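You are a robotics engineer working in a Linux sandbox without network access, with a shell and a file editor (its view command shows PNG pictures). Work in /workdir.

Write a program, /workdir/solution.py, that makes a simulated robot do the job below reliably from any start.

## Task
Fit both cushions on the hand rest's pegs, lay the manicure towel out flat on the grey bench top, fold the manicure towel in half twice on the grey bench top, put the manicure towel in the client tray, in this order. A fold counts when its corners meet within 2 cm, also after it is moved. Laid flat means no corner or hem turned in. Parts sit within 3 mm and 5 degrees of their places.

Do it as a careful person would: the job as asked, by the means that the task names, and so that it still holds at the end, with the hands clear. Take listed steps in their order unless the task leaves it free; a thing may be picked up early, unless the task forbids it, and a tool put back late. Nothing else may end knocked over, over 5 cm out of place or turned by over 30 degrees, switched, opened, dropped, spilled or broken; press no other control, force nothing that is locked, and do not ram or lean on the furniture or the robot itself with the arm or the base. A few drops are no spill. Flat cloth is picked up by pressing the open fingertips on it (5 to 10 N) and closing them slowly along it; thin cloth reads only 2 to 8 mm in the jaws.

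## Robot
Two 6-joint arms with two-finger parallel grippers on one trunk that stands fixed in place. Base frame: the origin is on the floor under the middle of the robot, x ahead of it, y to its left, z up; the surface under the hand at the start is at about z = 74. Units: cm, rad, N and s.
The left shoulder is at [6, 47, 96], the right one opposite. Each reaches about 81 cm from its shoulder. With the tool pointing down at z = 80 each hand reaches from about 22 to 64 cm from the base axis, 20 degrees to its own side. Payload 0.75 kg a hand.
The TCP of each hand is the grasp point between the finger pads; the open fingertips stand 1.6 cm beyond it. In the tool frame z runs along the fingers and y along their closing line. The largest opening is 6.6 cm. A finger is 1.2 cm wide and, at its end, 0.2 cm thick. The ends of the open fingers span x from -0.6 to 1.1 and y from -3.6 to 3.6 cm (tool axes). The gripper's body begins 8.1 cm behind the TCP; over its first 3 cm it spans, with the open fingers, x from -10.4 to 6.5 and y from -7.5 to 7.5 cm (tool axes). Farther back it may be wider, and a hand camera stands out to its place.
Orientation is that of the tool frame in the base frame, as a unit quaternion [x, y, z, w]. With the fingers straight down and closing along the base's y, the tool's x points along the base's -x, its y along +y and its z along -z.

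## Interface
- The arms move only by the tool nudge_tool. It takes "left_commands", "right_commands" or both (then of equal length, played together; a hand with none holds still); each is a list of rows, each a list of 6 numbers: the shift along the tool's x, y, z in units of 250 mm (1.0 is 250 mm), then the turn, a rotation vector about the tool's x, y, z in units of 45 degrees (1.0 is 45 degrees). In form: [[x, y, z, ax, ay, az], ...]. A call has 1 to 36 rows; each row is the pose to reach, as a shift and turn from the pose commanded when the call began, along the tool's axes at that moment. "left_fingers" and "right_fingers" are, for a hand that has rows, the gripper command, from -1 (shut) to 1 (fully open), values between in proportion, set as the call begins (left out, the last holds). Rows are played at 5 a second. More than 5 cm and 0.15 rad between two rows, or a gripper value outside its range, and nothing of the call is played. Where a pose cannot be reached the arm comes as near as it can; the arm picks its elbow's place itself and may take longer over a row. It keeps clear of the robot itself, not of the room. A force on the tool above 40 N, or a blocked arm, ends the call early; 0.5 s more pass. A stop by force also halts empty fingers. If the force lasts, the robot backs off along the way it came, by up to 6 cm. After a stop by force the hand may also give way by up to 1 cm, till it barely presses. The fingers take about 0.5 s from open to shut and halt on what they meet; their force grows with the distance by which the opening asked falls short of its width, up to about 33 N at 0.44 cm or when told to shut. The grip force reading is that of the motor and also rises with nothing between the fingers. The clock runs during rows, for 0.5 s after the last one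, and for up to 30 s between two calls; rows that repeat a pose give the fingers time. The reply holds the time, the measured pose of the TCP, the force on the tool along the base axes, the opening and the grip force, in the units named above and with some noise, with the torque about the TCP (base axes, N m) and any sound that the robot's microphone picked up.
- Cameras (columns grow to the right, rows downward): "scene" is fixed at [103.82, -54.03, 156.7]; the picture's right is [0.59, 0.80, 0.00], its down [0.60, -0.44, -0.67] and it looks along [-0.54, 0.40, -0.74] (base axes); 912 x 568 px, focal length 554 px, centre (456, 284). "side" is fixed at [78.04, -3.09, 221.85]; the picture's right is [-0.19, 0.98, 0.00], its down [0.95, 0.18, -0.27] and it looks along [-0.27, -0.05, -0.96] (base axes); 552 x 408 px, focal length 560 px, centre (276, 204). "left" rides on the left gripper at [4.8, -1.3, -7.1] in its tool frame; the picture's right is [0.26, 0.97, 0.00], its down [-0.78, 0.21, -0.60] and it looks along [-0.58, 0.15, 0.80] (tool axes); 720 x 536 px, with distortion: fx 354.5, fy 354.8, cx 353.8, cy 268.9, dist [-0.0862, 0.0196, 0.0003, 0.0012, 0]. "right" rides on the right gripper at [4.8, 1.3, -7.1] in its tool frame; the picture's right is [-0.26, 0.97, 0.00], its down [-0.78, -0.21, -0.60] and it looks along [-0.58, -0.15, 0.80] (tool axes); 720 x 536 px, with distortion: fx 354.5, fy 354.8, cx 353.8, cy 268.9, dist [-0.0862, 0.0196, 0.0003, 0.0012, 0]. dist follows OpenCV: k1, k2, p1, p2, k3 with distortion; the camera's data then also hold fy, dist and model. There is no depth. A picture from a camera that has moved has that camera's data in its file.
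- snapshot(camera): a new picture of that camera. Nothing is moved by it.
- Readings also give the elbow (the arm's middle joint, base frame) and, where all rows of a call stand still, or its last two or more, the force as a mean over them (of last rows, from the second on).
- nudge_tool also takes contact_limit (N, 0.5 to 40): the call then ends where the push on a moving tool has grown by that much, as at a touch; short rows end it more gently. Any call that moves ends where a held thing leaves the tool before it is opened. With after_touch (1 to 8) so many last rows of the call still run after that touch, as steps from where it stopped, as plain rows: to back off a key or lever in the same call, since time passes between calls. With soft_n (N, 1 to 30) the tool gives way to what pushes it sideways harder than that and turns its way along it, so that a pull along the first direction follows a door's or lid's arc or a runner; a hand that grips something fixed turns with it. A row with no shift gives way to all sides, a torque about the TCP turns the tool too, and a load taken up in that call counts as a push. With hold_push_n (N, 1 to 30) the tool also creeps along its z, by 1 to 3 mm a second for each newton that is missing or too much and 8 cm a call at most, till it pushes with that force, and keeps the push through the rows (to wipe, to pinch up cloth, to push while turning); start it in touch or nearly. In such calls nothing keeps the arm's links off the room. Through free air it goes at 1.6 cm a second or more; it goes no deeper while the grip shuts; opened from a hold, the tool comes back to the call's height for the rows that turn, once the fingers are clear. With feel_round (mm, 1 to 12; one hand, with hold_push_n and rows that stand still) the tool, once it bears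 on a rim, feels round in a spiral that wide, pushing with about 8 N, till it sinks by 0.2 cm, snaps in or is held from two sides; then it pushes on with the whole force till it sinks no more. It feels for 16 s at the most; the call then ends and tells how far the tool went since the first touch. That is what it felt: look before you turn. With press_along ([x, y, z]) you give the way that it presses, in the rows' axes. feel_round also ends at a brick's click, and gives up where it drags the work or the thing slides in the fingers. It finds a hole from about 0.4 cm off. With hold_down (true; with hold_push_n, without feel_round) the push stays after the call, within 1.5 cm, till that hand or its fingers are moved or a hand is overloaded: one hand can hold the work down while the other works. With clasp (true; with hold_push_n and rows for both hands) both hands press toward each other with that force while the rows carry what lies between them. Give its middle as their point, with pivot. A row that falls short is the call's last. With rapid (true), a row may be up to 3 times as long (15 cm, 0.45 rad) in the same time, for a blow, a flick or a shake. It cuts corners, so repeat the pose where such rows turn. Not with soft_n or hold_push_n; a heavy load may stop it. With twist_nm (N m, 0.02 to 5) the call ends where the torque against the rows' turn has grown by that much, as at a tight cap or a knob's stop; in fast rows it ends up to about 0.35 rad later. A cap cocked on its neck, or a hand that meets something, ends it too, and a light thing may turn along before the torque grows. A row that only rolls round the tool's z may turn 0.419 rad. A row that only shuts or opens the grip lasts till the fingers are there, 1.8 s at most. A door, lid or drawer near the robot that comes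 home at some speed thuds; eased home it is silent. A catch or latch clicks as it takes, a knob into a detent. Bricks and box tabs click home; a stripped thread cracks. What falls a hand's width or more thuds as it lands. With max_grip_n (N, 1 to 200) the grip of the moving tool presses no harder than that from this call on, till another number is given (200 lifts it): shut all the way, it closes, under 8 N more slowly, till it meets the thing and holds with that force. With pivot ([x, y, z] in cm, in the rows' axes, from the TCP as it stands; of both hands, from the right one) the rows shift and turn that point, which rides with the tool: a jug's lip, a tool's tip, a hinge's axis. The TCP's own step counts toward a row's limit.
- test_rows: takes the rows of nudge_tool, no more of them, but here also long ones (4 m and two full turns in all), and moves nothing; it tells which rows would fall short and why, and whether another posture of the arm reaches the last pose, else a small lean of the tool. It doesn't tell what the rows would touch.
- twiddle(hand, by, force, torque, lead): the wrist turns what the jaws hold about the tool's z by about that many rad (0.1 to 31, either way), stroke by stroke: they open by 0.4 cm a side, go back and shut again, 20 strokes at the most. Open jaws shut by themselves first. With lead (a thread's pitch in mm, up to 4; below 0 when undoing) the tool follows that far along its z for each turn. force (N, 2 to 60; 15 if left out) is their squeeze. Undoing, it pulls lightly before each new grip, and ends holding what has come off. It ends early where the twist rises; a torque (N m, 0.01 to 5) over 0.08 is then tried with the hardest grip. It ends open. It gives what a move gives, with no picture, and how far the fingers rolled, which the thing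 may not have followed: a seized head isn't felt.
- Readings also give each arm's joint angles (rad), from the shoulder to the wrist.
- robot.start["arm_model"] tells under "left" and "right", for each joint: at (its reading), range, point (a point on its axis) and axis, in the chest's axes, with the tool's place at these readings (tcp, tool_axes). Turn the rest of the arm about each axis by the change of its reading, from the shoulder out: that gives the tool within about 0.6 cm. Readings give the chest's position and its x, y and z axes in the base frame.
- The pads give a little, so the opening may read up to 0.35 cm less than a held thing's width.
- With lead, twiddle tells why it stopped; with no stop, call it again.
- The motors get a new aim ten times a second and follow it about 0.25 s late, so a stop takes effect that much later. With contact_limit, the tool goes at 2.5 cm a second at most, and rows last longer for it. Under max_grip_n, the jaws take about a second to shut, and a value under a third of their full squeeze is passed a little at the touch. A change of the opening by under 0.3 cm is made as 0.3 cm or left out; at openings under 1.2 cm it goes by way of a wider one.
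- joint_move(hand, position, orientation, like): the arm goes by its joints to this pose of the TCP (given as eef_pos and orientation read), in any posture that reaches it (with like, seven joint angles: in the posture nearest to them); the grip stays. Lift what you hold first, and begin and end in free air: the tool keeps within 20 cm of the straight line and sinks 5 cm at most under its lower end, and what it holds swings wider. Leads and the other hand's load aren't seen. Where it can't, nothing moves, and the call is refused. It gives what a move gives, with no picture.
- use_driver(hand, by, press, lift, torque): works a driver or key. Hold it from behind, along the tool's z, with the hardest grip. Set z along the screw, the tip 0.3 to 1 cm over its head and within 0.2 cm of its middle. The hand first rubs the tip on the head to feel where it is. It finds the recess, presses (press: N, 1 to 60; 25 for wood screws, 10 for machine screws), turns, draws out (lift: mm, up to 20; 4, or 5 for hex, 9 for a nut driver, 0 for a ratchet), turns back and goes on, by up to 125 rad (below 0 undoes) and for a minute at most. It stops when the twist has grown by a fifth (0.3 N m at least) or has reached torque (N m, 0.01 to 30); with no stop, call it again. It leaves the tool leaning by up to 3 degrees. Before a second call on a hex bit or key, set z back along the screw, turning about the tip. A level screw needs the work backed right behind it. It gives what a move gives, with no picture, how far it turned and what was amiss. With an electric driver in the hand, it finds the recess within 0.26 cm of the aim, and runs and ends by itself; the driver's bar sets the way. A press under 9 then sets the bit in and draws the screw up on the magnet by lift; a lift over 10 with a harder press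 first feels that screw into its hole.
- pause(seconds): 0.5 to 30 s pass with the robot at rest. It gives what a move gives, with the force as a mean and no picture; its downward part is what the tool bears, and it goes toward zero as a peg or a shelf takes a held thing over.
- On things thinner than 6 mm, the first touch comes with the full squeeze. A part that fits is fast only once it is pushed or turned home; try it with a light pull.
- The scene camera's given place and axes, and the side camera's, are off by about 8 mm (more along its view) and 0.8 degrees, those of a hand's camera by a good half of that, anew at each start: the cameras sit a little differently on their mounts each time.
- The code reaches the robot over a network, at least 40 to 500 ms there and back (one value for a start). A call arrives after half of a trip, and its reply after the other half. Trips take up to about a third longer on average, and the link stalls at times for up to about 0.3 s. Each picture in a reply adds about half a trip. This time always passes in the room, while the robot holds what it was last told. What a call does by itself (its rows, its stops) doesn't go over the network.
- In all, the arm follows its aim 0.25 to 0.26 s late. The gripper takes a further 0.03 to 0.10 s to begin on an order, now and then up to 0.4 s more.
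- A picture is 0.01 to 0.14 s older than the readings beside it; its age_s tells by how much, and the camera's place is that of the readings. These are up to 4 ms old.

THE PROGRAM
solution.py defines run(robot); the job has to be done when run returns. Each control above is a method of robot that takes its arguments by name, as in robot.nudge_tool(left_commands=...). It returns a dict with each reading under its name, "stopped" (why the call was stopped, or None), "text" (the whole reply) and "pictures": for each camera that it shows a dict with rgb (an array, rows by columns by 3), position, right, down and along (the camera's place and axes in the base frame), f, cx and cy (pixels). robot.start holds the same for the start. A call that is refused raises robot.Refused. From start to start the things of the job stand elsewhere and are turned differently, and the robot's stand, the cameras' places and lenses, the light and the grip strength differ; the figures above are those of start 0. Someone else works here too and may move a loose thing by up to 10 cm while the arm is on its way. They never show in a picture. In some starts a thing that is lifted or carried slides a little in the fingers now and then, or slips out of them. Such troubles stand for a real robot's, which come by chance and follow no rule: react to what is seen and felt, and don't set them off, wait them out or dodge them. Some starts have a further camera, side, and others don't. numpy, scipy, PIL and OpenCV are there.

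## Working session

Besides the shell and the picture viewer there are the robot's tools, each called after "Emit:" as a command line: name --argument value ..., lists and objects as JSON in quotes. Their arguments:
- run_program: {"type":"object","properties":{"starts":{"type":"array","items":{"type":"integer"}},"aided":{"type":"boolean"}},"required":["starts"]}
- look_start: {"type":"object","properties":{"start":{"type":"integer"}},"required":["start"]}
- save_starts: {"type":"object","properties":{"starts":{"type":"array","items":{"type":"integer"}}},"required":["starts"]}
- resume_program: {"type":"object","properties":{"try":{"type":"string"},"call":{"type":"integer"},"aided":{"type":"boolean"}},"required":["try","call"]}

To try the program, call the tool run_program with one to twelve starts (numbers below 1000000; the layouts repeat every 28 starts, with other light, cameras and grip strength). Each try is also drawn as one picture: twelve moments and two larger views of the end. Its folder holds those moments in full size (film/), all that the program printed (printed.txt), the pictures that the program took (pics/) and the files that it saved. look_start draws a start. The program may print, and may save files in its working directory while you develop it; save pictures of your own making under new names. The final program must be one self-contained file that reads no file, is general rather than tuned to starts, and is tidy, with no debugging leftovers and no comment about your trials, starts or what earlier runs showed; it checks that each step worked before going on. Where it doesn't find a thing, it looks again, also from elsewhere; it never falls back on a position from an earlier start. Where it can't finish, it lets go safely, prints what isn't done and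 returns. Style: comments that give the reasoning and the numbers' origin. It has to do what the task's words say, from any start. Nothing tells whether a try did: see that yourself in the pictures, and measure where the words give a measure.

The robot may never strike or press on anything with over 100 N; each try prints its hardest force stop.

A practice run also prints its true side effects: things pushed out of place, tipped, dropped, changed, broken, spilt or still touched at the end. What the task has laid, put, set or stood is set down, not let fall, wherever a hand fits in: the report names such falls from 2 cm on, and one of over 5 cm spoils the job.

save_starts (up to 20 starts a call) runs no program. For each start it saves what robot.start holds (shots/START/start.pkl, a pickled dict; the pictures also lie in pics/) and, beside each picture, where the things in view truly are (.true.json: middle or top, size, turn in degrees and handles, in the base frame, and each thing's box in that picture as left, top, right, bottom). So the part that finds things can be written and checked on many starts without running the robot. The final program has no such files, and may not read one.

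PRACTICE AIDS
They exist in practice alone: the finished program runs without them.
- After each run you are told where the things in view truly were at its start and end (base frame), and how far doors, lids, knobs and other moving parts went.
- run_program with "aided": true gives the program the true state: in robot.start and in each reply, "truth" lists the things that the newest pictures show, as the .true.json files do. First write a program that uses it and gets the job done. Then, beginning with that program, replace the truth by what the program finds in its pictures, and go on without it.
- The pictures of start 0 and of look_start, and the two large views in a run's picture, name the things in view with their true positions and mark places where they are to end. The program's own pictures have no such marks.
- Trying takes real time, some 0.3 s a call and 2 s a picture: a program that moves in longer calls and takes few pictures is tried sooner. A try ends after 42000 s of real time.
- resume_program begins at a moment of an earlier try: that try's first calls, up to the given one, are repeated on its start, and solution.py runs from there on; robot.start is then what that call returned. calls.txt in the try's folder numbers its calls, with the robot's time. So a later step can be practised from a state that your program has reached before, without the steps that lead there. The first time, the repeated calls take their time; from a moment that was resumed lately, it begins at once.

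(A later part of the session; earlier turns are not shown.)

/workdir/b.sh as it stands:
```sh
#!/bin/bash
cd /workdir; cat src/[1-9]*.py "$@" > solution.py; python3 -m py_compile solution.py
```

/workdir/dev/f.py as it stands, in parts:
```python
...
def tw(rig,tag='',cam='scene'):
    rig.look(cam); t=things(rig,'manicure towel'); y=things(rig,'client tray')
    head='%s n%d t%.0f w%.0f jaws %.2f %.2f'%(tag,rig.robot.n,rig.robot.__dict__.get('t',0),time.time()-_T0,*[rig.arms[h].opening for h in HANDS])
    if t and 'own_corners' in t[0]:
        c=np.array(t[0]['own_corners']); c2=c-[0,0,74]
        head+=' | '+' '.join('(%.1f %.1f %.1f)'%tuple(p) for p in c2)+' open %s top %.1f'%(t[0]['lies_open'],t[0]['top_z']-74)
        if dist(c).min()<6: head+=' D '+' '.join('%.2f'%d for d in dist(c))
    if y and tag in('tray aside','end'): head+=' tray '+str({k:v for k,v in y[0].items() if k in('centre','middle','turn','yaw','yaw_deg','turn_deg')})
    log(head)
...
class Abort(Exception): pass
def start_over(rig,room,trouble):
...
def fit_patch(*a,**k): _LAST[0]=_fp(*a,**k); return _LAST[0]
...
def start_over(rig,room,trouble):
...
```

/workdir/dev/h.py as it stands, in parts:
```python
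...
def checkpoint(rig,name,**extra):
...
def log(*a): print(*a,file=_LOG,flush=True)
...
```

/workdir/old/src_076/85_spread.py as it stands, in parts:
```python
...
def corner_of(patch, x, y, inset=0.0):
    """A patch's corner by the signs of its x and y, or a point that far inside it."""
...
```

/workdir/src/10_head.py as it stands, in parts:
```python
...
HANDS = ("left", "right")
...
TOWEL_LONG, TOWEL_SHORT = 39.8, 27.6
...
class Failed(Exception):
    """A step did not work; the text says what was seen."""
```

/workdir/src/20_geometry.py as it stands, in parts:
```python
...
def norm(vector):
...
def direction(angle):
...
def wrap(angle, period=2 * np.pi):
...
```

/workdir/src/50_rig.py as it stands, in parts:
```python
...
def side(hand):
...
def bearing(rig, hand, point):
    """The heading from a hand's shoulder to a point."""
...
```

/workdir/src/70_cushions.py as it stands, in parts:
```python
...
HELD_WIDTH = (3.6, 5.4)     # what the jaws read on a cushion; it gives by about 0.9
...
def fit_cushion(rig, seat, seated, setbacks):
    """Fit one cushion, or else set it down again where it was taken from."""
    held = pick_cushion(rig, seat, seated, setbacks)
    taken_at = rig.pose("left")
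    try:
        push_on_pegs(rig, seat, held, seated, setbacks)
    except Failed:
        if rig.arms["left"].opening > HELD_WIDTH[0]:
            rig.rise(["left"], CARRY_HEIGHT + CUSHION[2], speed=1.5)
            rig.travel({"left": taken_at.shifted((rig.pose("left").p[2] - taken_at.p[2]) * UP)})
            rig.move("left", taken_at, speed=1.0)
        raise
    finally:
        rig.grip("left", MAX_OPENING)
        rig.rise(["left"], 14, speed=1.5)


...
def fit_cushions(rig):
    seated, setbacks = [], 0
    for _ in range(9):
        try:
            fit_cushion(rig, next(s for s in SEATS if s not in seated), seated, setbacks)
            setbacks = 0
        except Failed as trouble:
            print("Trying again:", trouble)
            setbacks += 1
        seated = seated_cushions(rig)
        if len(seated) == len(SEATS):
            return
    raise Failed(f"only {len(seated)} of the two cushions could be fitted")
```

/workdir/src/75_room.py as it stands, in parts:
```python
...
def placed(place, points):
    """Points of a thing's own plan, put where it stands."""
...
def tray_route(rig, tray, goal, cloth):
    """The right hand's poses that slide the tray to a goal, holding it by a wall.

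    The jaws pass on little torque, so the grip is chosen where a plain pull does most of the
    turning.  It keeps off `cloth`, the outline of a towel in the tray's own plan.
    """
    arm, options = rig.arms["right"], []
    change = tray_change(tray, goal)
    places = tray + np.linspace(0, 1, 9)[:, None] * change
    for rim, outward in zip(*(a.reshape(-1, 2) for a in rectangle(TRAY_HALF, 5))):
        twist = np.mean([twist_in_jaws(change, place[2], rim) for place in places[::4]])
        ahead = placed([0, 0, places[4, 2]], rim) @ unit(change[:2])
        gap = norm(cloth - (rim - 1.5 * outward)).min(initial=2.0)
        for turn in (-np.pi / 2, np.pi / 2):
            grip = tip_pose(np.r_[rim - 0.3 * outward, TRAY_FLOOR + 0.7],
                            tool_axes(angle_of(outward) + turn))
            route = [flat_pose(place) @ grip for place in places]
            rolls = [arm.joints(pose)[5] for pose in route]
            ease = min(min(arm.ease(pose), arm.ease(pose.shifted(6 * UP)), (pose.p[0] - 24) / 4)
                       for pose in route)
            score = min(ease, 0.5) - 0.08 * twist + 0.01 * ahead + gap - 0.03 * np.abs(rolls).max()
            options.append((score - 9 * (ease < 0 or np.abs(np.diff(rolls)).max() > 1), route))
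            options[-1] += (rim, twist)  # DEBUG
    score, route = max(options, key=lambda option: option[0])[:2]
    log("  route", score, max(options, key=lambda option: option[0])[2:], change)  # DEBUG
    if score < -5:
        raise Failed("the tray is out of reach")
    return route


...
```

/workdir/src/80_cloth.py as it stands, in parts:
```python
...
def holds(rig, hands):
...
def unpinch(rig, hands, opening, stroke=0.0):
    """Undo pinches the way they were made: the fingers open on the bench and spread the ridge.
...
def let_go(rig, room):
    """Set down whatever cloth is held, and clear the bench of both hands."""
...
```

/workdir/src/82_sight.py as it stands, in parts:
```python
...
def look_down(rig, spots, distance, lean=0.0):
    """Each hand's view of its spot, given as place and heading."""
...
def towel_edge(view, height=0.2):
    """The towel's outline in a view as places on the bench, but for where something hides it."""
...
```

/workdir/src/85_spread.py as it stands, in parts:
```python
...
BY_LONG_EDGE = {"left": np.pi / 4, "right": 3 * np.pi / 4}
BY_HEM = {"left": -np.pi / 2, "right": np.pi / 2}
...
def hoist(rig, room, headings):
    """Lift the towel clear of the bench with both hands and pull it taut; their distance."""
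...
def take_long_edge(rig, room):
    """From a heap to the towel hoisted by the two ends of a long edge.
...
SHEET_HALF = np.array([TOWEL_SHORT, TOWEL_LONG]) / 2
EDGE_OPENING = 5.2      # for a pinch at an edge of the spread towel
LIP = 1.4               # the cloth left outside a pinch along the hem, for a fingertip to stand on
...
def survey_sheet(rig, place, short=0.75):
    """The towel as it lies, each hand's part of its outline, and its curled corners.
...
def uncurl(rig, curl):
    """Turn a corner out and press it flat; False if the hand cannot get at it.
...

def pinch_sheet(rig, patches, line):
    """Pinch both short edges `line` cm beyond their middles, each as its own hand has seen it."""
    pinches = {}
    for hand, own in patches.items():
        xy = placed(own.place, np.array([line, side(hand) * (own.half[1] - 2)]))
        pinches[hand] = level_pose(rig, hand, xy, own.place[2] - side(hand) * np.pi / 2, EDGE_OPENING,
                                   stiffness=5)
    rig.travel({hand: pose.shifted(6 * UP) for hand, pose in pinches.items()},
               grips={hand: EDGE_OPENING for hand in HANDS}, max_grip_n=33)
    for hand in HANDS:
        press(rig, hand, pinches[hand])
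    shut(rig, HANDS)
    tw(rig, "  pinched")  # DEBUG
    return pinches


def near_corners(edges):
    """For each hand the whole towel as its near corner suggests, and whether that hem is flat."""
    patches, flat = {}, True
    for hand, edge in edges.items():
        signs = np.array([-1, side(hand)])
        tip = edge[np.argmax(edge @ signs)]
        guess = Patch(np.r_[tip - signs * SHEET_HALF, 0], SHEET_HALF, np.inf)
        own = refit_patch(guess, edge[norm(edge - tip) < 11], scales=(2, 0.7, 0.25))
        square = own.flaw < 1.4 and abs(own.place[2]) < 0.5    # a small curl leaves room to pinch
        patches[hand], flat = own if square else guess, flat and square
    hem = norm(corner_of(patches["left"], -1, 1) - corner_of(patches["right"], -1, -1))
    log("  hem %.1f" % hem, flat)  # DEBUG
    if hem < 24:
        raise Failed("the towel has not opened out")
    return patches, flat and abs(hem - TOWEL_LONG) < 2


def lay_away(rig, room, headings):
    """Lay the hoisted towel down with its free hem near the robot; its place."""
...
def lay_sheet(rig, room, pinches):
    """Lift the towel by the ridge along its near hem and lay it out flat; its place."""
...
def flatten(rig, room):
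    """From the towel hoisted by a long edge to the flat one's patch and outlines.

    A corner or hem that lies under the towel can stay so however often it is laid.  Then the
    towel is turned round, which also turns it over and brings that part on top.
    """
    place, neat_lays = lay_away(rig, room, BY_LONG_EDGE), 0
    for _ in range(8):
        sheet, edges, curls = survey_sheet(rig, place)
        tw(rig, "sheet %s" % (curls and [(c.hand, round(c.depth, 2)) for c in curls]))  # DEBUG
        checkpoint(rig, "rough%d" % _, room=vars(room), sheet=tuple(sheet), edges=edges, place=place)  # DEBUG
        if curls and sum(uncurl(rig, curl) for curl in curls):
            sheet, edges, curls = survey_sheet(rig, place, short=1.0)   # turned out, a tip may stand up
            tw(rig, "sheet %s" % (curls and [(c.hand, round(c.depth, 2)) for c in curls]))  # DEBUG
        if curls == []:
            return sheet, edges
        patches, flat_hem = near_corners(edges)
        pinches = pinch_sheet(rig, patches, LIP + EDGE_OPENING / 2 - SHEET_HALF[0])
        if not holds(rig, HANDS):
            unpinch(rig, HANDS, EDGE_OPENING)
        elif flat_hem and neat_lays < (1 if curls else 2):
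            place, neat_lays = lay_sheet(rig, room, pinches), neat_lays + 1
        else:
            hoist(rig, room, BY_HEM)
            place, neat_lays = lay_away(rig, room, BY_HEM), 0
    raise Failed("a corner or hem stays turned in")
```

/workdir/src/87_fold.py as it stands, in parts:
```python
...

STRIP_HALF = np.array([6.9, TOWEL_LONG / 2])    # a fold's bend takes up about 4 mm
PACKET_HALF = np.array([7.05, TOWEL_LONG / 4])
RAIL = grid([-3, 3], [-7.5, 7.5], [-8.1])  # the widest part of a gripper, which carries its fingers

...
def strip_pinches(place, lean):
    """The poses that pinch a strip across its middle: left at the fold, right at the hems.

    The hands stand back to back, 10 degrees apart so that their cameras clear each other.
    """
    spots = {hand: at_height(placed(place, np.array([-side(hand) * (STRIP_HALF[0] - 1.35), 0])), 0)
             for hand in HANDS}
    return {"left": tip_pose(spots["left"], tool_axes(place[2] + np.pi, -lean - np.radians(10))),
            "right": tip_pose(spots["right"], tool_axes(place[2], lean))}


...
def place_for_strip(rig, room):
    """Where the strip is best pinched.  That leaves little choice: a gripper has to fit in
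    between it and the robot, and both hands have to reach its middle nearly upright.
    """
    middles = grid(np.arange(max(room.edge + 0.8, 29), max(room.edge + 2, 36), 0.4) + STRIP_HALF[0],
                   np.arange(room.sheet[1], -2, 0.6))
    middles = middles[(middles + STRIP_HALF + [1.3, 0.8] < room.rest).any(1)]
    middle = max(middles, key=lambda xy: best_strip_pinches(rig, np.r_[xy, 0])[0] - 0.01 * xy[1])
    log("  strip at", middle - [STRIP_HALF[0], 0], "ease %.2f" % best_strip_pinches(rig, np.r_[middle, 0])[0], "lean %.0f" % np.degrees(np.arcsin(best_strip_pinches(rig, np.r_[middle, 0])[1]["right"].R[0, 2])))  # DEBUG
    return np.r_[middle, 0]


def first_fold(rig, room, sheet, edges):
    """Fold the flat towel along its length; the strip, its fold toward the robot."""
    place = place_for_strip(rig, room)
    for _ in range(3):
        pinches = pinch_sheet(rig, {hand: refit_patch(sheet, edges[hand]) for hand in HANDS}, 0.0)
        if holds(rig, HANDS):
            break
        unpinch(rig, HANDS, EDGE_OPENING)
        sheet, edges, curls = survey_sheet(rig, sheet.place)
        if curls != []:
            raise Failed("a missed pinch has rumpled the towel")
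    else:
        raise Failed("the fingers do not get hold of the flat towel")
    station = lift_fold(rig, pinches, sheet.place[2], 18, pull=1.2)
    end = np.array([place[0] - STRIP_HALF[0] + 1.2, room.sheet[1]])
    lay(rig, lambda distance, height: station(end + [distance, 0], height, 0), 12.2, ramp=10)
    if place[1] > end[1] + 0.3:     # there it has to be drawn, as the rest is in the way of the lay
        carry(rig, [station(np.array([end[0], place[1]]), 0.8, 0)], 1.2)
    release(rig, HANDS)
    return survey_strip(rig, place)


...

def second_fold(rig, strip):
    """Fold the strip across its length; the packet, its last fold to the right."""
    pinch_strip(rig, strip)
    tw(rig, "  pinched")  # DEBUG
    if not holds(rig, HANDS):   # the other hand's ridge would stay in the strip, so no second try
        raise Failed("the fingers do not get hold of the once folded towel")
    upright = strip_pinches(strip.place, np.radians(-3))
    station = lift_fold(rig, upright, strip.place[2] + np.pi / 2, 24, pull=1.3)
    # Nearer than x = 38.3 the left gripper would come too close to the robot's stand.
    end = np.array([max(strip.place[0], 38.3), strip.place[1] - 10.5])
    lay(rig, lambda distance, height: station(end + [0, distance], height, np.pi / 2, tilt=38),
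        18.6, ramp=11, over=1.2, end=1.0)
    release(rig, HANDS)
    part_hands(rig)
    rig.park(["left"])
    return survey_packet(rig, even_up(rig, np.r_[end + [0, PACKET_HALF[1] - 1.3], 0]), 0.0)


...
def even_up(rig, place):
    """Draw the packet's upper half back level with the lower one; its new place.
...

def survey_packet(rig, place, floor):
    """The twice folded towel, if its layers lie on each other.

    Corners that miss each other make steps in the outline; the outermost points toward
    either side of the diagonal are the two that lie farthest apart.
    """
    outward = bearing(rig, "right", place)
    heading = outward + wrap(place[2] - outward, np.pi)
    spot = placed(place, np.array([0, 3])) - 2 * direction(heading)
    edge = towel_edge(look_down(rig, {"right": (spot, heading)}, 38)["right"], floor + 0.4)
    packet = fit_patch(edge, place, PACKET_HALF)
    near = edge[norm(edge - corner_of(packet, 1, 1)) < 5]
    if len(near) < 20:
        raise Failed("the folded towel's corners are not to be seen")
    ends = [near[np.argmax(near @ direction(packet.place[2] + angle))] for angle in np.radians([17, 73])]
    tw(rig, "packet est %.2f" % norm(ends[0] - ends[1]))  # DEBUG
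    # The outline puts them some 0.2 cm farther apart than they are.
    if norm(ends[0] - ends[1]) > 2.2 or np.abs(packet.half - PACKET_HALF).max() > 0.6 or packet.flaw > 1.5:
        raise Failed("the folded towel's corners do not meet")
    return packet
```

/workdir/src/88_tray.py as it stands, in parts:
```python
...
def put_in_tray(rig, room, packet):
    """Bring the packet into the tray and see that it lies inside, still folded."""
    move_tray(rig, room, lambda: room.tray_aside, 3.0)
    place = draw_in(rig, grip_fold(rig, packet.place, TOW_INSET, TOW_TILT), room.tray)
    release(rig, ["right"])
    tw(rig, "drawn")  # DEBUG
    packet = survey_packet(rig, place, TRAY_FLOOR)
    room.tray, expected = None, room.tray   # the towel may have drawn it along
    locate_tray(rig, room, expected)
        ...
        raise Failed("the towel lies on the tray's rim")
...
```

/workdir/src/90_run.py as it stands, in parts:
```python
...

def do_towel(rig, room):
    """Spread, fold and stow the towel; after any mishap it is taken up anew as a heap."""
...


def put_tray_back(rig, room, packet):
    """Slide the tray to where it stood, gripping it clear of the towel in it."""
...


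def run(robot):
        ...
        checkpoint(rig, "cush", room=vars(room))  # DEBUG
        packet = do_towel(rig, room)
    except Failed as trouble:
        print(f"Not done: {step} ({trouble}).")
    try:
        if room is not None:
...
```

```bash
cd /workdir && cp -r src old/src_088 && python3 - <<'EOF'
def sub(p,a,b,n=1):
    s=open(p).read(); assert s.count(a)>=1,(p,a); open(p,'w').write(s.replace(a,b) if n==0 else s.replace(a,b,n))
P='src/85_spread.py'
sub(P,'''def pinch_sheet(rig, patches, line):
    """Pinch both short edges `line` cm beyond their middles, each as its own hand has seen it."""
    pinches = {}
    for hand, own in patches.items():
        xy = placed(own.place, np.array([line, side(hand) * (own.half[1] - 2)]))''','''def pinch_sheet(rig, patches, beyond):
    """Pinch both short edges some cm beyond their middles, each as its own hand has seen it."""
    pinches = {}
    for hand, own in patches.items():
        xy = placed(own.place, np.array([beyond[hand], side(hand) * (own.half[1] - 2)]))''')
sub(P,'''        signs = np.array([-1, side(hand)])
        tip =''','''        if len(edge) < 100:
            raise Failed("the towel has not opened out")
        signs = np.array([-1, side(hand)])
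        tip =''')
s=open(P).read()
old=s[s.index("    place, neat_lays = lay_away(rig, room, BY_LONG_EDGE), 0"):]
new='''    place, neatly = lay_away(rig, room, BY_LONG_EDGE), False
    for _ in range(12):
        sheet, edges, curls = survey_sheet(rig, place)
        tw(rig, "sheet %s" % (curls and [(c.hand, round(c.depth, 2)) for c in curls]))  # DEBUG
        checkpoint(rig, "rough%d" % _, room=vars(room), sheet=tuple(sheet), edges=edges, place=place)  # DEBUG
        if curls and sum(uncurl(rig, curl) for curl in curls):
            sheet, edges, curls = survey_sheet(rig, place, short=1.0)   # turned out, a tip may stand up
            tw(rig, "sheet %s" % (curls and [(c.hand, round(c.depth, 2)) for c in curls]))  # DEBUG
        if curls == []:
            return sheet, edges
        patches, flat_hem = near_corners(edges)
        pinches = pinch_sheet(rig, patches, dict.fromkeys(HANDS, LIP + EDGE_OPENING / 2 - SHEET_HALF[0]))
        if not holds(rig, HANDS):
            unpinch(rig, HANDS, EDGE_OPENING)
        elif flat_hem and not neatly:
            place, neatly = lay_sheet(rig, room, pinches), True
        else:
            hoist(rig, room, BY_HEM)
            place, neatly = lay_away(rig, room, BY_HEM), False
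    raise Failed("a corner or hem stays turned in")


'''
open(P,'w').write(s.replace(old,new))
P='src/87_fold.py'
sub(P,'''STRIP_HALF = np.array([6.9, TOWEL_LONG / 2])    # a fold's bend takes up about 4 mm
PACKET_HALF = np.array([7.05, TOWEL_LONG / 4])
''','''# Pulled taut in the second fold, the outer layer creeps toward the open side: by 1.4 cm at the
# left end, which comes on top, and by 0.5 at the right.  So the first fold is made this far
# beyond the middle, which leaves that layer short by twice as much.
FOLD_LEAD = {"left": 0.5, "right": 0.25}
STRIP_HALF = np.array([7.1, TOWEL_LONG / 2])
PACKET_HALF = np.array([7.15, TOWEL_LONG / 4])
STRIP_SPOTS = {"left": -5.8, "right": 5.25}     # 1.3 cm inside the fold, 1.1 inside the upper hem
''')
sub(P,"np.array([-side(hand) * (STRIP_HALF[0] - 1.35), 0])), 0)\n             for hand in HANDS}","np.array([x, 0])), 0) for hand, x in STRIP_SPOTS.items()}")
sub(P,"for hand in HANDS}, 0.0)","for hand in HANDS}, FOLD_LEAD)")
sub(P,'''    middle = max(middles, key''','''    if not len(middles):
        raise Failed("the hand rest leaves no room for folding")
    middle = max(middles, key''')
sub(P,'''def second_fold(rig, strip):
    """Fold the strip across its length; the packet, its last fold to the right."""''','''def second_fold(rig, strip):
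    """Fold the strip across its length; the packet's place, its last fold to the right."""''')
sub(P,"    return survey_packet(rig, even_up(rig, np.r_[end + [0, PACKET_HALF[1] - 1.3], 0]), 0.0)","    return even_up(rig, np.r_[end + [0, PACKET_HALF[1] - 1.3], 0])")
s=open(P).read()
old=s[s.index("def survey_packet"):]
new='''def survey_packet(rig, place, floor):
    """The twice folded towel, with the distance between its corners for its flaw.

    Corners that miss each other make steps in the outline; the outermost points toward
    either side of the diagonal are the two that lie farthest apart.
    """
    outward = bearing(rig, "right", place)
    heading = outward + wrap(place[2] - outward, np.pi)
    spot = placed(place, np.array([0, 3])) - 2 * direction(heading)
    edge = towel_edge(look_down(rig, {"right": (spot, heading)}, 38)["right"], floor + 0.4)
    packet = fit_patch(edge, place, PACKET_HALF)
    near = edge[norm(edge - corner_of(packet, 1, 1)) < 5]
    if len(near) < 20 or np.abs(packet.half - PACKET_HALF).max() > 0.7 or packet.flaw > 1.7:
        tw(rig, "packet bad")  # DEBUG
        raise Failed("the towel's layers do not lie on each other")
    ends = [near[np.argmax(near @ direction(packet.place[2] + angle))] for angle in np.radians([17, 73])]
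    tw(rig, "packet est %.2f" % norm(ends[0] - ends[1]))  # DEBUG
    return packet._replace(flaw=norm(ends[0] - ends[1]))


def check_corners(packet, limit):
    if packet.flaw > limit:
        raise Failed(f"the folded towel's corners lie {packet.flaw:.1f} cm apart")


'''
open(P,'w').write(s.replace(old,new))
P='src/88_tray.py'
sub(P,'"""Bring the packet into the tray and see that it lies inside, still folded."""','"""Bring the packet into the tray and see that it lies inside; the packet there."""')
P='src/75_room.py'
sub(P,'''            options[-1] += (rim, twist)  # DEBUG
    score, route = max(options, key=lambda option: option[0])[:2]
    log("  route", score, max(options, key=lambda option: option[0])[2:], change)  # DEBUG
''','''    score, route = max(options, key=lambda option: option[0])
    log("  route", score, change)  # DEBUG
''')
P='src/10_head.py'
sub(P,'''    """A step did not work; the text says what was seen."""
''','''    """A step did not work; the text says what was seen."""


MISHAPS = (Failed, ValueError)  # numpy raises the latter where an outline has no points
''')
P='src/90_run.py'
s=open(P).read()
old=s[s.index("def do_towel"):s.index("def put_tray_back")]
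new='''# How far apart the corners may show, attempt by attempt.  The task allows 2 cm and the pictures
# tell to about 0.2; the last packet goes into the tray as it is.
CORNER_LIMITS = (2.0, 2.0, 2.0, 2.2, np.inf)


def do_towel(rig, room):
    """Spread, fold and stow the towel; after any mishap it is taken up anew as a heap."""
    for limit in CORNER_LIMITS:
        try:
            take_long_edge(rig, room)
            sheet, edges = flatten(rig, room)
            checkpoint(rig, "flat", room=vars(room), sheet=tuple(sheet), edges=edges)  # DEBUG
            strip = first_fold(rig, room, sheet, edges)
            checkpoint(rig, "strip", room=vars(room), strip=tuple(strip))  # DEBUG
            packet = survey_packet(rig, second_fold(rig, strip), 0.0)
            checkpoint(rig, "packet", room=vars(room), packet=tuple(packet))  # DEBUG
            check_corners(packet, limit)
            packet = put_in_tray(rig, room, packet)
            check_corners(packet, limit)
            return packet
        except MISHAPS as trouble:
            print("Starting over with the towel:", trouble)
            start_over(rig, room, trouble)  # DEBUG
            let_go(rig, room)
            room.tray = None    # the towel may draw it along
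    raise Failed("every attempt has gone wrong")


'''
s=s.replace(old,new)
s=s.replace('''        packet = do_towel(rig, room)
    except Failed as trouble:''','''        packet = do_towel(rig, room)
        step = "the towel is in the tray, but not folded neatly enough"
        check_corners(packet, 2.2)
    except MISHAPS as trouble:''').replace('''    except Failed as trouble:
        print(f"Not done: the tray''','''    except MISHAPS as trouble:
        print(f"Not done: the tray''')
open(P,'w').write(s)
P='src/70_cushions.py'
sub(P,'''        except Failed as trouble:
            print("Trying again:", trouble)''','''        except MISHAPS as trouble:
            print("Trying again:", trouble)''')
sub(P,'''    except Failed:
        if rig.arms["left"].opening > HELD_WIDTH[0]:''','''    except MISHAPS:
        if rig.arms["left"].opening > HELD_WIDTH[0]:''')
EOF
sed -n 70,130p dev/mock2.py; cat src/90_run.py | sed -n 1,40p
```

```text
        if inspect.stack(0)[1].function=='dip': S['n']+=1; return np.tile(rig.tips('left')[:2]-[1,16],(30,1))
        if inspect.stack(0)[1].function=='survey_packet': return np.tile(placed(inspect.stack(0)[1].frame.f_locals['place'],PACKET_HALF),(30,1))
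        return np.zeros((30,2))
    G['gap_under']=lambda v,t:rig.tips('left')[2]-74-[22,31,39,43,43][S['n']]; G['near_corners']=lambda e:({h:Patch(S['pl'],SHEET_HALF,0) for h in HANDS},S['k']!=1 or not curly); G['towel_edge']=edge; G['find_tip']=lambda p,n,w:n; G['fit_patch']=lambda p,pl,h,**k:Patch(np.array(pl),np.array(h),0)
    G['find_flaps']=lambda rig,v:[Tip((rig.tips('left')+rig.tips('right'))[:2]/2+[20.5,8.5*side(h)],.18*side(h)) for h in HANDS[::-1]]; G['upper_flap']=lambda *a:upper
    S['w']=[40.5,34,36,36,36,36]
    def stretch(rig):
        by=S['w'].pop(0)-span(rig); way=unit(rig.tips("left")-rig.tips("right")); carry(rig,[{h:rig.pose(h).shifted(side(h)*by/2*way) for h in HANDS}],.3)
    G['stretch']=stretch
    S['k']=0
    def survey_sheet(rig,place,**k):
        sh,ed=G['survey_patch'](rig,place,SHEET_HALF,30,.2); S['k']+=1; S['pl']=place
        cu=[Curl(h,Tip(corner_of(sh,x,side(h)),np.arctan2(side(h),x)),1.2) for h in HANDS for x in (-1,1)]
        return sh,ed,[None,cu,cu[1:2],None,[],[]][S['k']-1] if curly else [None,[]][S['k']-1]
    G['survey_sheet']=survey_sheet
    un=G['uncurl']
    def uncurl(rig,c):
        r=un(rig,c)
        if not r: note('no uncurl %s %.0f'%(c.hand,np.degrees(c.tip.outward)),0)
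        return r
    G['uncurl']=uncurl
    rig.park(); room=Room(rig); t0=time.process_time()
    try: G['put_tray_back'](rig,room,G['do_towel'](rig,room)); rig.park(); res='ok'
    except ZeroDivisionError as e: res='FAILED '+repr(e.__context__)+' '+'<'.join(f.name for f in __import__('traceback').extract_tb(e.__context__.__traceback__)[::-1][:4])
    print(s,upper,'x0',x0,'yb %.0f'%(rest[1]-34.5),res,'sim %.0f calls %d cpu %.0f'%(m.t,m.n,time.process_time()-t0))
    for k,v in notes.items(): print('     %.2f'%v,k)
for a in sys.argv[1:]:
    one(int(a.rstrip('lvc')),'left' if 'l' in a else 'right','v' in a,'c' in a)
# ---------------------------------------------------------------- the job

# How far apart the corners may show, attempt by attempt.  The task allows 2 cm and the pictures
# tell to about 0.2; the last packet goes into the tray as it is.
CORNER_LIMITS = (2.0, 2.0, 2.0, 2.2, np.inf)


def do_towel(rig, room):
    """Spread, fold and stow the towel; after any mishap it is taken up anew as a heap."""
    for limit in CORNER_LIMITS:
        try:
            take_long_edge(rig, room)
            sheet, edges = flatten(rig, room)
            checkpoint(rig, "flat", room=vars(room), sheet=tuple(sheet), edges=edges)  # DEBUG
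            strip = first_fold(rig, room, sheet, edges)
            checkpoint(rig, "strip", room=vars(room), strip=tuple(strip))  # DEBUG
            packet = survey_packet(rig, second_fold(rig, strip), 0.0)
            checkpoint(rig, "packet", room=vars(room), packet=tuple(packet))  # DEBUG
            check_corners(packet, limit)
            packet = put_in_tray(rig, room, packet)
            check_corners(packet, limit)
            return packet
        except MISHAPS as trouble:
            print("Starting over with the towel:", trouble)
            start_over(rig, room, trouble)  # DEBUG
            let_go(rig, room)
            room.tray = None    # the towel may draw it along
    raise Failed("every attempt has gone wrong")


def put_tray_back(rig, room, packet):
    """Slide the tray to where it stood, gripping it clear of the towel in it."""
    if room.tray_home is None:
        return
    cloth = np.zeros((0, 2))
    if packet is not None:
        outline = placed(packet.place, rectangle(packet.half, 12)[0].reshape(-1, 2))
        corners = [corner_of(packet, x, y) for x, y in grid([-1, 1], [-1, 1])]
        cloth = unplaced(room.tray, np.r_[outline, corners])
    move_tray(rig, room, lambda: room.tray_home, 1.5, cloth)
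```

```bash
cd /workdir && cat > dev/g.py <<'EOF'
# after dev/f.py: corner checks only logged; an early finish goes on to test starting over from the tray
LIMIT[0]=1080
def now(rig): return rig.robot.__dict__.get('t',0)
def check_corners(packet,limit): log('check %.2f %.1f'%(packet.flaw,limit))
_pit=put_in_tray; _FORCED=[0]
def put_in_tray(rig,room,packet):
    p=_pit(rig,room,packet)
    if now(rig)<760: _FORCED[0]=1; raise Failed('forced')
    return p
def start_over(rig,room,trouble):
    log('OVER',trouble); tw(rig,'over')
    if now(rig)>520: _FORCED[0]=1
    if now(rig)>800: raise Abort()
_tle=take_long_edge
def take_long_edge(rig,room):
    _tle(rig,room)
    if _FORCED[0]: tw(rig,'tray aside'); raise Abort()
_dip=dip
def dip(rig,*a):
    if now(rig)>1000: raise Abort()
    return _dip(rig,*a)
EOF
python3 dev/mock2.py 0l 19l 1c 14 2>&1 | cut -c1-200 | grep -v "pinch_strip\|bear<"; ./b.sh dev/h.py dev/f.py dev/g.py
```

```text
  strip at [34.8 -4.1] ease 0.13 lean 15
0 left x0 34 yb -10 ok sim 569 calls 284 cpu 2
     -0.17 ease right lay<second_fold
  strip at [32.6 -5.3] ease 0.07 lean 5
19 left x0 24 yb -10 ok sim 577 calls 283 cpu 3
  strip at [30.2 -5.5] ease -0.16 lean -10
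1 right x0 24 yb -15 ok sim 800 calls 407 cpu 3
     0.00 no uncurl left 45 <genexpr><flatten
     -0.13 ease left lift_fold<second_fold
     -0.15 ease right lift_fold<second_fold
  strip at [33.8 -4. ] ease 0.19 lean 15
14 right x0 14 yb -5 ok sim 545 calls 268 cpu 2
     0.06 rest left lay_sheet<flatten
```

Emit:
run_program --starts '[62,65,67,69,76,78,79,83]' --aided true

```text
start 62: the program ran to its end; ended at 984 s after 527 calls; force stops 0; side effects: none; picture: runs/089_start62/film.png
truly, at the start (base frame, cm): cushion middle [35.4, 38.2, 75.8], turned 82.0 degrees; cushion middle [42.7, 25.5, 75.8], turned 124.0 degrees; manicure towel middle [53.3, -9.3, 76.0], its own corners [[53.7, -2.3, 74.1], [43.0, -7.1, 74.1], [60.0, -18.7, 74.1], [55.7, -2.6, 76.1]], 26% lying open; grey bench top top [58.0, -5.0, 74.0], turned -90.0 degrees; tray top [58.2, -34.2, 74.4], turned -63.0 degrees; hand rest middle [54.0, 29.5, 77.1], turned -90.0 degrees
truly, at the end (base frame, cm): cushion middle [54.0, 25.0, 80.8], turned -90.0 degrees; cushion middle [54.0, 34.1, 80.8], turned 90.0 degrees; manicure towel middle [41.3, -11.7, 74.8], its own corners [[51.7, -7.7, 74.5], [52.0, -8.4, 74.7], [52.4, -7.8, 74.6], [51.7, -6.8, 74.5]], 27% lying open; grey bench top top [58.0, -5.0, 74.0], turned -90.0 degrees; tray top [40.2, -13.0, 74.4], turned -30.0 degrees; hand rest middle [54.0, 29.5, 77.1], turned -90.0 degrees; client tray middle [40.2, -13.0, 75.1], turned -30.0 degrees

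start 65: the program ran to its end; ended at 945 s after 506 calls; force stops 0; side effects: none; picture: runs/089_start65/film.png
truly, at the start (base frame, cm): cushion middle [30.6, 36.1, 75.8], turned 166.0 degrees; cushion middle [37.0, 6.8, 75.8], turned 88.0 degrees; manicure towel middle [42.6, -10.1, 75.9], its own corners [[39.9, 0.0, 74.1], [31.9, -11.0, 75.1], [49.5, -12.9, 74.1], [42.1, -2.5, 76.1]], 25% lying open; grey bench top top [48.0, -10.0, 74.0], turned -90.0 degrees; tray top [45.5, -39.9, 74.4], turned -100.0 degrees; hand rest middle [44.0, 24.5, 77.1], turned -90.0 degrees; client tray middle [45.5, -39.9, 75.1], turned -100.0 degrees
truly, at the end (base frame, cm): cushion middle [44.1, 28.9, 80.8], turned 90.0 degrees; cushion middle [44.2, 19.9, 80.8], turned 90.0 degrees; manicure towel middle [39.3, -10.0, 74.2], its own corners [[47.2, -29.8, 75.5], [47.4, 8.9, 74.3], [26.8, 9.9, 75.2], [26.9, -28.5, 75.0]], 87% lying open; grey bench top top [48.0, -10.0, 74.0], turned -90.0 degrees; tray top [48.2, -49.1, 74.4], turned -152.0 degrees; hand rest middle [44.1, 24.4, 77.1], turned -90.0 degrees; client tray middle [48.2, -49.1, 75.1], turned -152.0 degrees
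EXC Abort()

start 67: the program ran to its end; ended at 938 s after 561 calls; force stops 0; side effects: none; picture: runs/089_start67/film.png
truly, at the start (base frame, cm): cushion middle [34.1, 30.0, 75.8], turned 38.0 degrees; cushion middle [38.6, 18.0, 75.8], turned -154.0 degrees; manicure towel middle [47.3, -8.1, 76.0], its own corners [[43.5, 1.0, 74.1], [36.7, -10.8, 75.2], [55.3, -12.1, 74.1], [49.5, -0.8, 74.1]], 25% lying open; grey bench top top [53.0, -5.0, 74.0], turned -90.0 degrees; tray top [43.2, -33.8, 74.4], turned -81.0 degrees; hand rest middle [49.0, 29.5, 77.1], turned -90.0 degrees; client tray middle [43.2, -33.8, 75.1], turned -81.0 degrees
truly, at the end (base frame, cm): cushion middle [49.1, 34.0, 80.8], turned -91.0 degrees; cushion middle [49.1, 24.9, 80.8], turned 90.0 degrees; manicure towel middle [42.7, -33.9, 74.7], its own corners [[33.9, -27.6, 76.2], [33.3, -27.9, 74.5], [33.1, -27.5, 74.6], [32.8, -27.8, 74.9]], 26% lying open; grey bench top top [53.0, -5.0, 74.0], turned -90.0 degrees; tray top [44.2, -34.1, 74.4], turned -83.0 degrees; client tray middle [44.2, -34.1, 75.1], turned -83.0 degrees; hand rest middle [49.1, 29.5, 77.1], turned -90.0 degrees
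Trying again: the cushion has been moved
   [486] STOP stopped in row 2 (right hand): the held thing left the tool; the commanded pose is now the measured one

start 69: the program ran to its end; ended at 833 s after 515 calls; force stops 0; side effects: none; picture: runs/089_start69/film.png
truly, at the start (base frame, cm): cushion middle [45.2, 40.9, 75.8], turned -173.0 degrees; cushion middle [36.1, 14.7, 75.8], turned -70.0 degrees; manicure towel middle [51.5, -9.2, 75.9], its own corners [[47.0, -1.9, 74.2], [41.2, -14.9, 75.0], [62.8, -12.1, 74.1], [50.4, -2.0, 76.2]], 29% lying open; grey bench top top [58.0, -10.0, 74.0], turned -90.0 degrees; tray top [49.7, -41.4, 74.4], turned -85.0 degrees; hand rest middle [54.0, 24.5, 77.1], turned -90.0 degrees; client tray middle [49.7, -41.4, 75.1], turned -85.0 degrees
truly, at the end (base frame, cm): cushion middle [54.1, 29.0, 80.8], turned 90.0 degrees; cushion middle [54.3, 20.0, 80.8], turned -90.0 degrees; manicure towel middle [45.5, -41.8, 75.0], its own corners [[34.1, -40.8, 77.9], [34.2, -41.0, 78.0], [40.1, -31.5, 74.7], [39.4, -32.5, 75.4]], 31% lying open; grey bench top top [58.0, -10.0, 74.0], turned -90.0 degrees; tray top [48.6, -41.2, 74.4], turned -93.0 degrees; client tray middle [48.6, -41.2, 75.1], turned -93.0 degrees; hand rest middle [54.2, 24.5, 77.1], turned -89.0 degrees
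   [440] STOP stopped in row 1 (right hand): the held thing left the tool; the commanded pose is now the measured one

start 76: the program ran to its end; ended at 987 s after 651 calls; force stops 0; side effects: tw towel is still touched; picture: runs/089_start76/film.png
truly, at the start (base frame, cm): cushion middle [36.1, 24.8, 75.8], turned 91.0 degrees; cushion middle [37.6, 4.5, 75.8], turned 2.0 degrees; manicure towel middle [40.0, -16.9, 76.1], its own corners [[40.9, -8.8, 74.1], [29.5, -14.5, 74.1], [45.6, -21.6, 74.1], [43.2, -10.3, 75.3]], 24% lying open; grey bench top top [53.0, -10.0, 74.0], turned -90.0 degrees; tray top [53.7, -35.9, 74.4], turned -86.0 degrees; hand rest middle [49.0, 24.5, 77.1], turned -90.0 degrees; client tray middle [53.7, -35.9, 75.1], turned -86.0 degrees
truly, at the end (base frame, cm): cushion middle [49.1, 28.9, 80.8], turned 90.0 degrees; cushion middle [49.1, 19.9, 80.8], turned -90.0 degrees; manicure towel middle [32.3, -8.2, 101.3], its own corners [[32.5, 12.1, 89.5], [35.4, -25.8, 88.9], [37.7, -27.1, 111.3], [35.5, 8.9, 108.4]], 19% lying open; grey bench top top [53.0, -10.0, 74.0], turned -90.0 degrees; tray top [48.2, -49.3, 74.4], turned -152.0 degrees; hand rest middle [49.0, 24.5, 77.1], turned -90.0 degrees
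Starting over with the towel: forced
   [630] STOP stopped in row 4 (left hand): the held thing left the tool; the commanded pose is now the measured one
EXC Abort()

start 78: the program ran to its end; ended at 898 s after 553 calls; force stops 0; side effects: none; picture: runs/089_start78/film.png
truly, at the start (base frame, cm): cushion middle [33.2, 11.8, 75.8], turned -120.0 degrees; cushion middle [32.6, 28.6, 75.8], turned -8.0 degrees; manicure towel middle [38.3, -12.5, 75.7], its own corners [[35.8, -5.4, 74.1], [29.4, -18.4, 75.5], [43.2, -14.9, 74.1], [35.9, -5.9, 75.9]], 27% lying open; grey bench top top [53.0, -15.0, 74.0], turned -90.0 degrees; tray top [47.6, -45.9, 74.4], turned -100.0 degrees; hand rest middle [49.0, 19.5, 77.1], turned -90.0 degrees
truly, at the end (base frame, cm): cushion middle [49.1, 15.1, 80.8], turned 90.0 degrees; cushion middle [49.0, 24.1, 80.8], turned -90.0 degrees; manicure towel middle [46.3, -44.4, 74.8], its own corners [[41.1, -34.2, 75.2], [40.3, -35.0, 75.0], [40.3, -34.8, 75.3], [39.9, -35.3, 75.4]], 27% lying open; grey bench top top [53.0, -15.0, 74.0], turned -90.0 degrees; tray top [47.3, -45.3, 74.4], turned -109.0 degrees; hand rest middle [49.0, 19.6, 77.1], turned -90.0 degrees; client tray middle [47.3, -45.3, 75.1], turned -109.0 degrees
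   [490] left hand out of reach, approached as far as the arm can

start 79: the program ran to its end; ended at 948 s after 590 calls; force stops 0; side effects: none; picture: runs/089_start79/film.png
truly, at the start (base frame, cm): cushion middle [42.2, 38.5, 75.8], turned 146.0 degrees; cushion middle [39.4, 10.3, 75.8], turned -71.0 degrees; manicure towel middle [40.9, -21.6, 76.1], its own corners [[40.6, -13.0, 74.1], [30.1, -20.3, 74.4], [47.8, -30.3, 74.1], [44.3, -15.5, 75.1]], 25% lying open; grey bench top top [53.0, -15.0, 74.0], turned -90.0 degrees; tray top [44.7, -44.3, 74.4], turned -84.0 degrees; hand rest middle [49.0, 19.5, 77.1], turned -90.0 degrees; client tray middle [44.7, -44.3, 75.1], turned -84.0 degrees
truly, at the end (base frame, cm): cushion middle [49.0, 15.0, 80.8], turned 90.0 degrees; cushion middle [49.1, 23.9, 80.8], turned 90.0 degrees; manicure towel middle [43.5, -43.7, 74.8], its own corners [[35.9, -35.0, 74.8], [35.8, -35.8, 75.6], [37.3, -34.1, 75.1], [36.0, -35.2, 74.6]], 27% lying open; grey bench top top [53.0, -15.0, 74.0], turned -90.0 degrees; tray top [45.4, -44.8, 74.4], turned -90.0 degrees; client tray middle [45.4, -44.8, 75.1], turned -90.0 degrees; hand rest middle [49.0, 19.5, 77.1], turned -90.0 degrees
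Starting over with the towel: the towel's tip is not where it should be
Starting over with the towel: the towel's tip is not where it should be
   [511] STOP stopped in row 1 (right hand): the held thing left the tool; the commanded pose is now the measured one

start 83: the program ran to its end; ended at 703 s after 370 calls; force stops 0; side effects: none; picture: runs/089_start83/film.png
truly, at the start (base frame, cm): cushion middle [36.2, 16.4, 75.8], turned 8.0 degrees; cushion middle [42.8, 1.4, 75.8], turned 114.0 degrees; manicure towel middle [45.3, -17.2, 76.0], its own corners [[46.4, -8.0, 74.1], [34.7, -16.4, 74.3], [51.7, -24.1, 74.1], [48.6, -10.2, 75.0]], 26% lying open; grey bench top top [53.0, -15.0, 74.0], turned -90.0 degrees; tray top [39.4, -40.9, 74.4], turned -87.0 degrees; client tray middle [39.4, -40.9, 75.1], turned -87.0 degrees; hand rest middle [49.0, 19.5, 77.1], turned -90.0 degrees
truly, at the end (base frame, cm): cushion middle [49.2, 23.9, 80.8], turned -90.0 degrees; cushion middle [49.1, 15.0, 80.8], turned 90.0 degrees; manicure towel middle [31.0, 23.4, 75.6], its own corners [[25.8, 12.3, 74.1], [27.1, 24.9, 74.1], [20.8, 21.8, 74.9], [39.5, 13.4, 75.3]], 24% lying open; grey bench top top [53.0, -15.0, 74.0], turned -90.0 degrees; tray top [40.0, -41.3, 74.4], turned -89.0 degrees; client tray middle [40.0, -41.3, 75.1], turned -89.0 degrees; hand rest middle [49.1, 19.4, 77.1], turned -90.0 degrees
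Starting over with the towel: the towel's tip is not where it should be
Starting over with the towel: the towel's tip is not where it should be
Starting over with the towel: the towel's tip is not where it should be
Starting over with the towel: the towel's tip is not where it should be
Starting over with the towel: the towel's tip is not where it should be
Not done: the towel is not folded and in the tray (every attempt has gone wrong).
```

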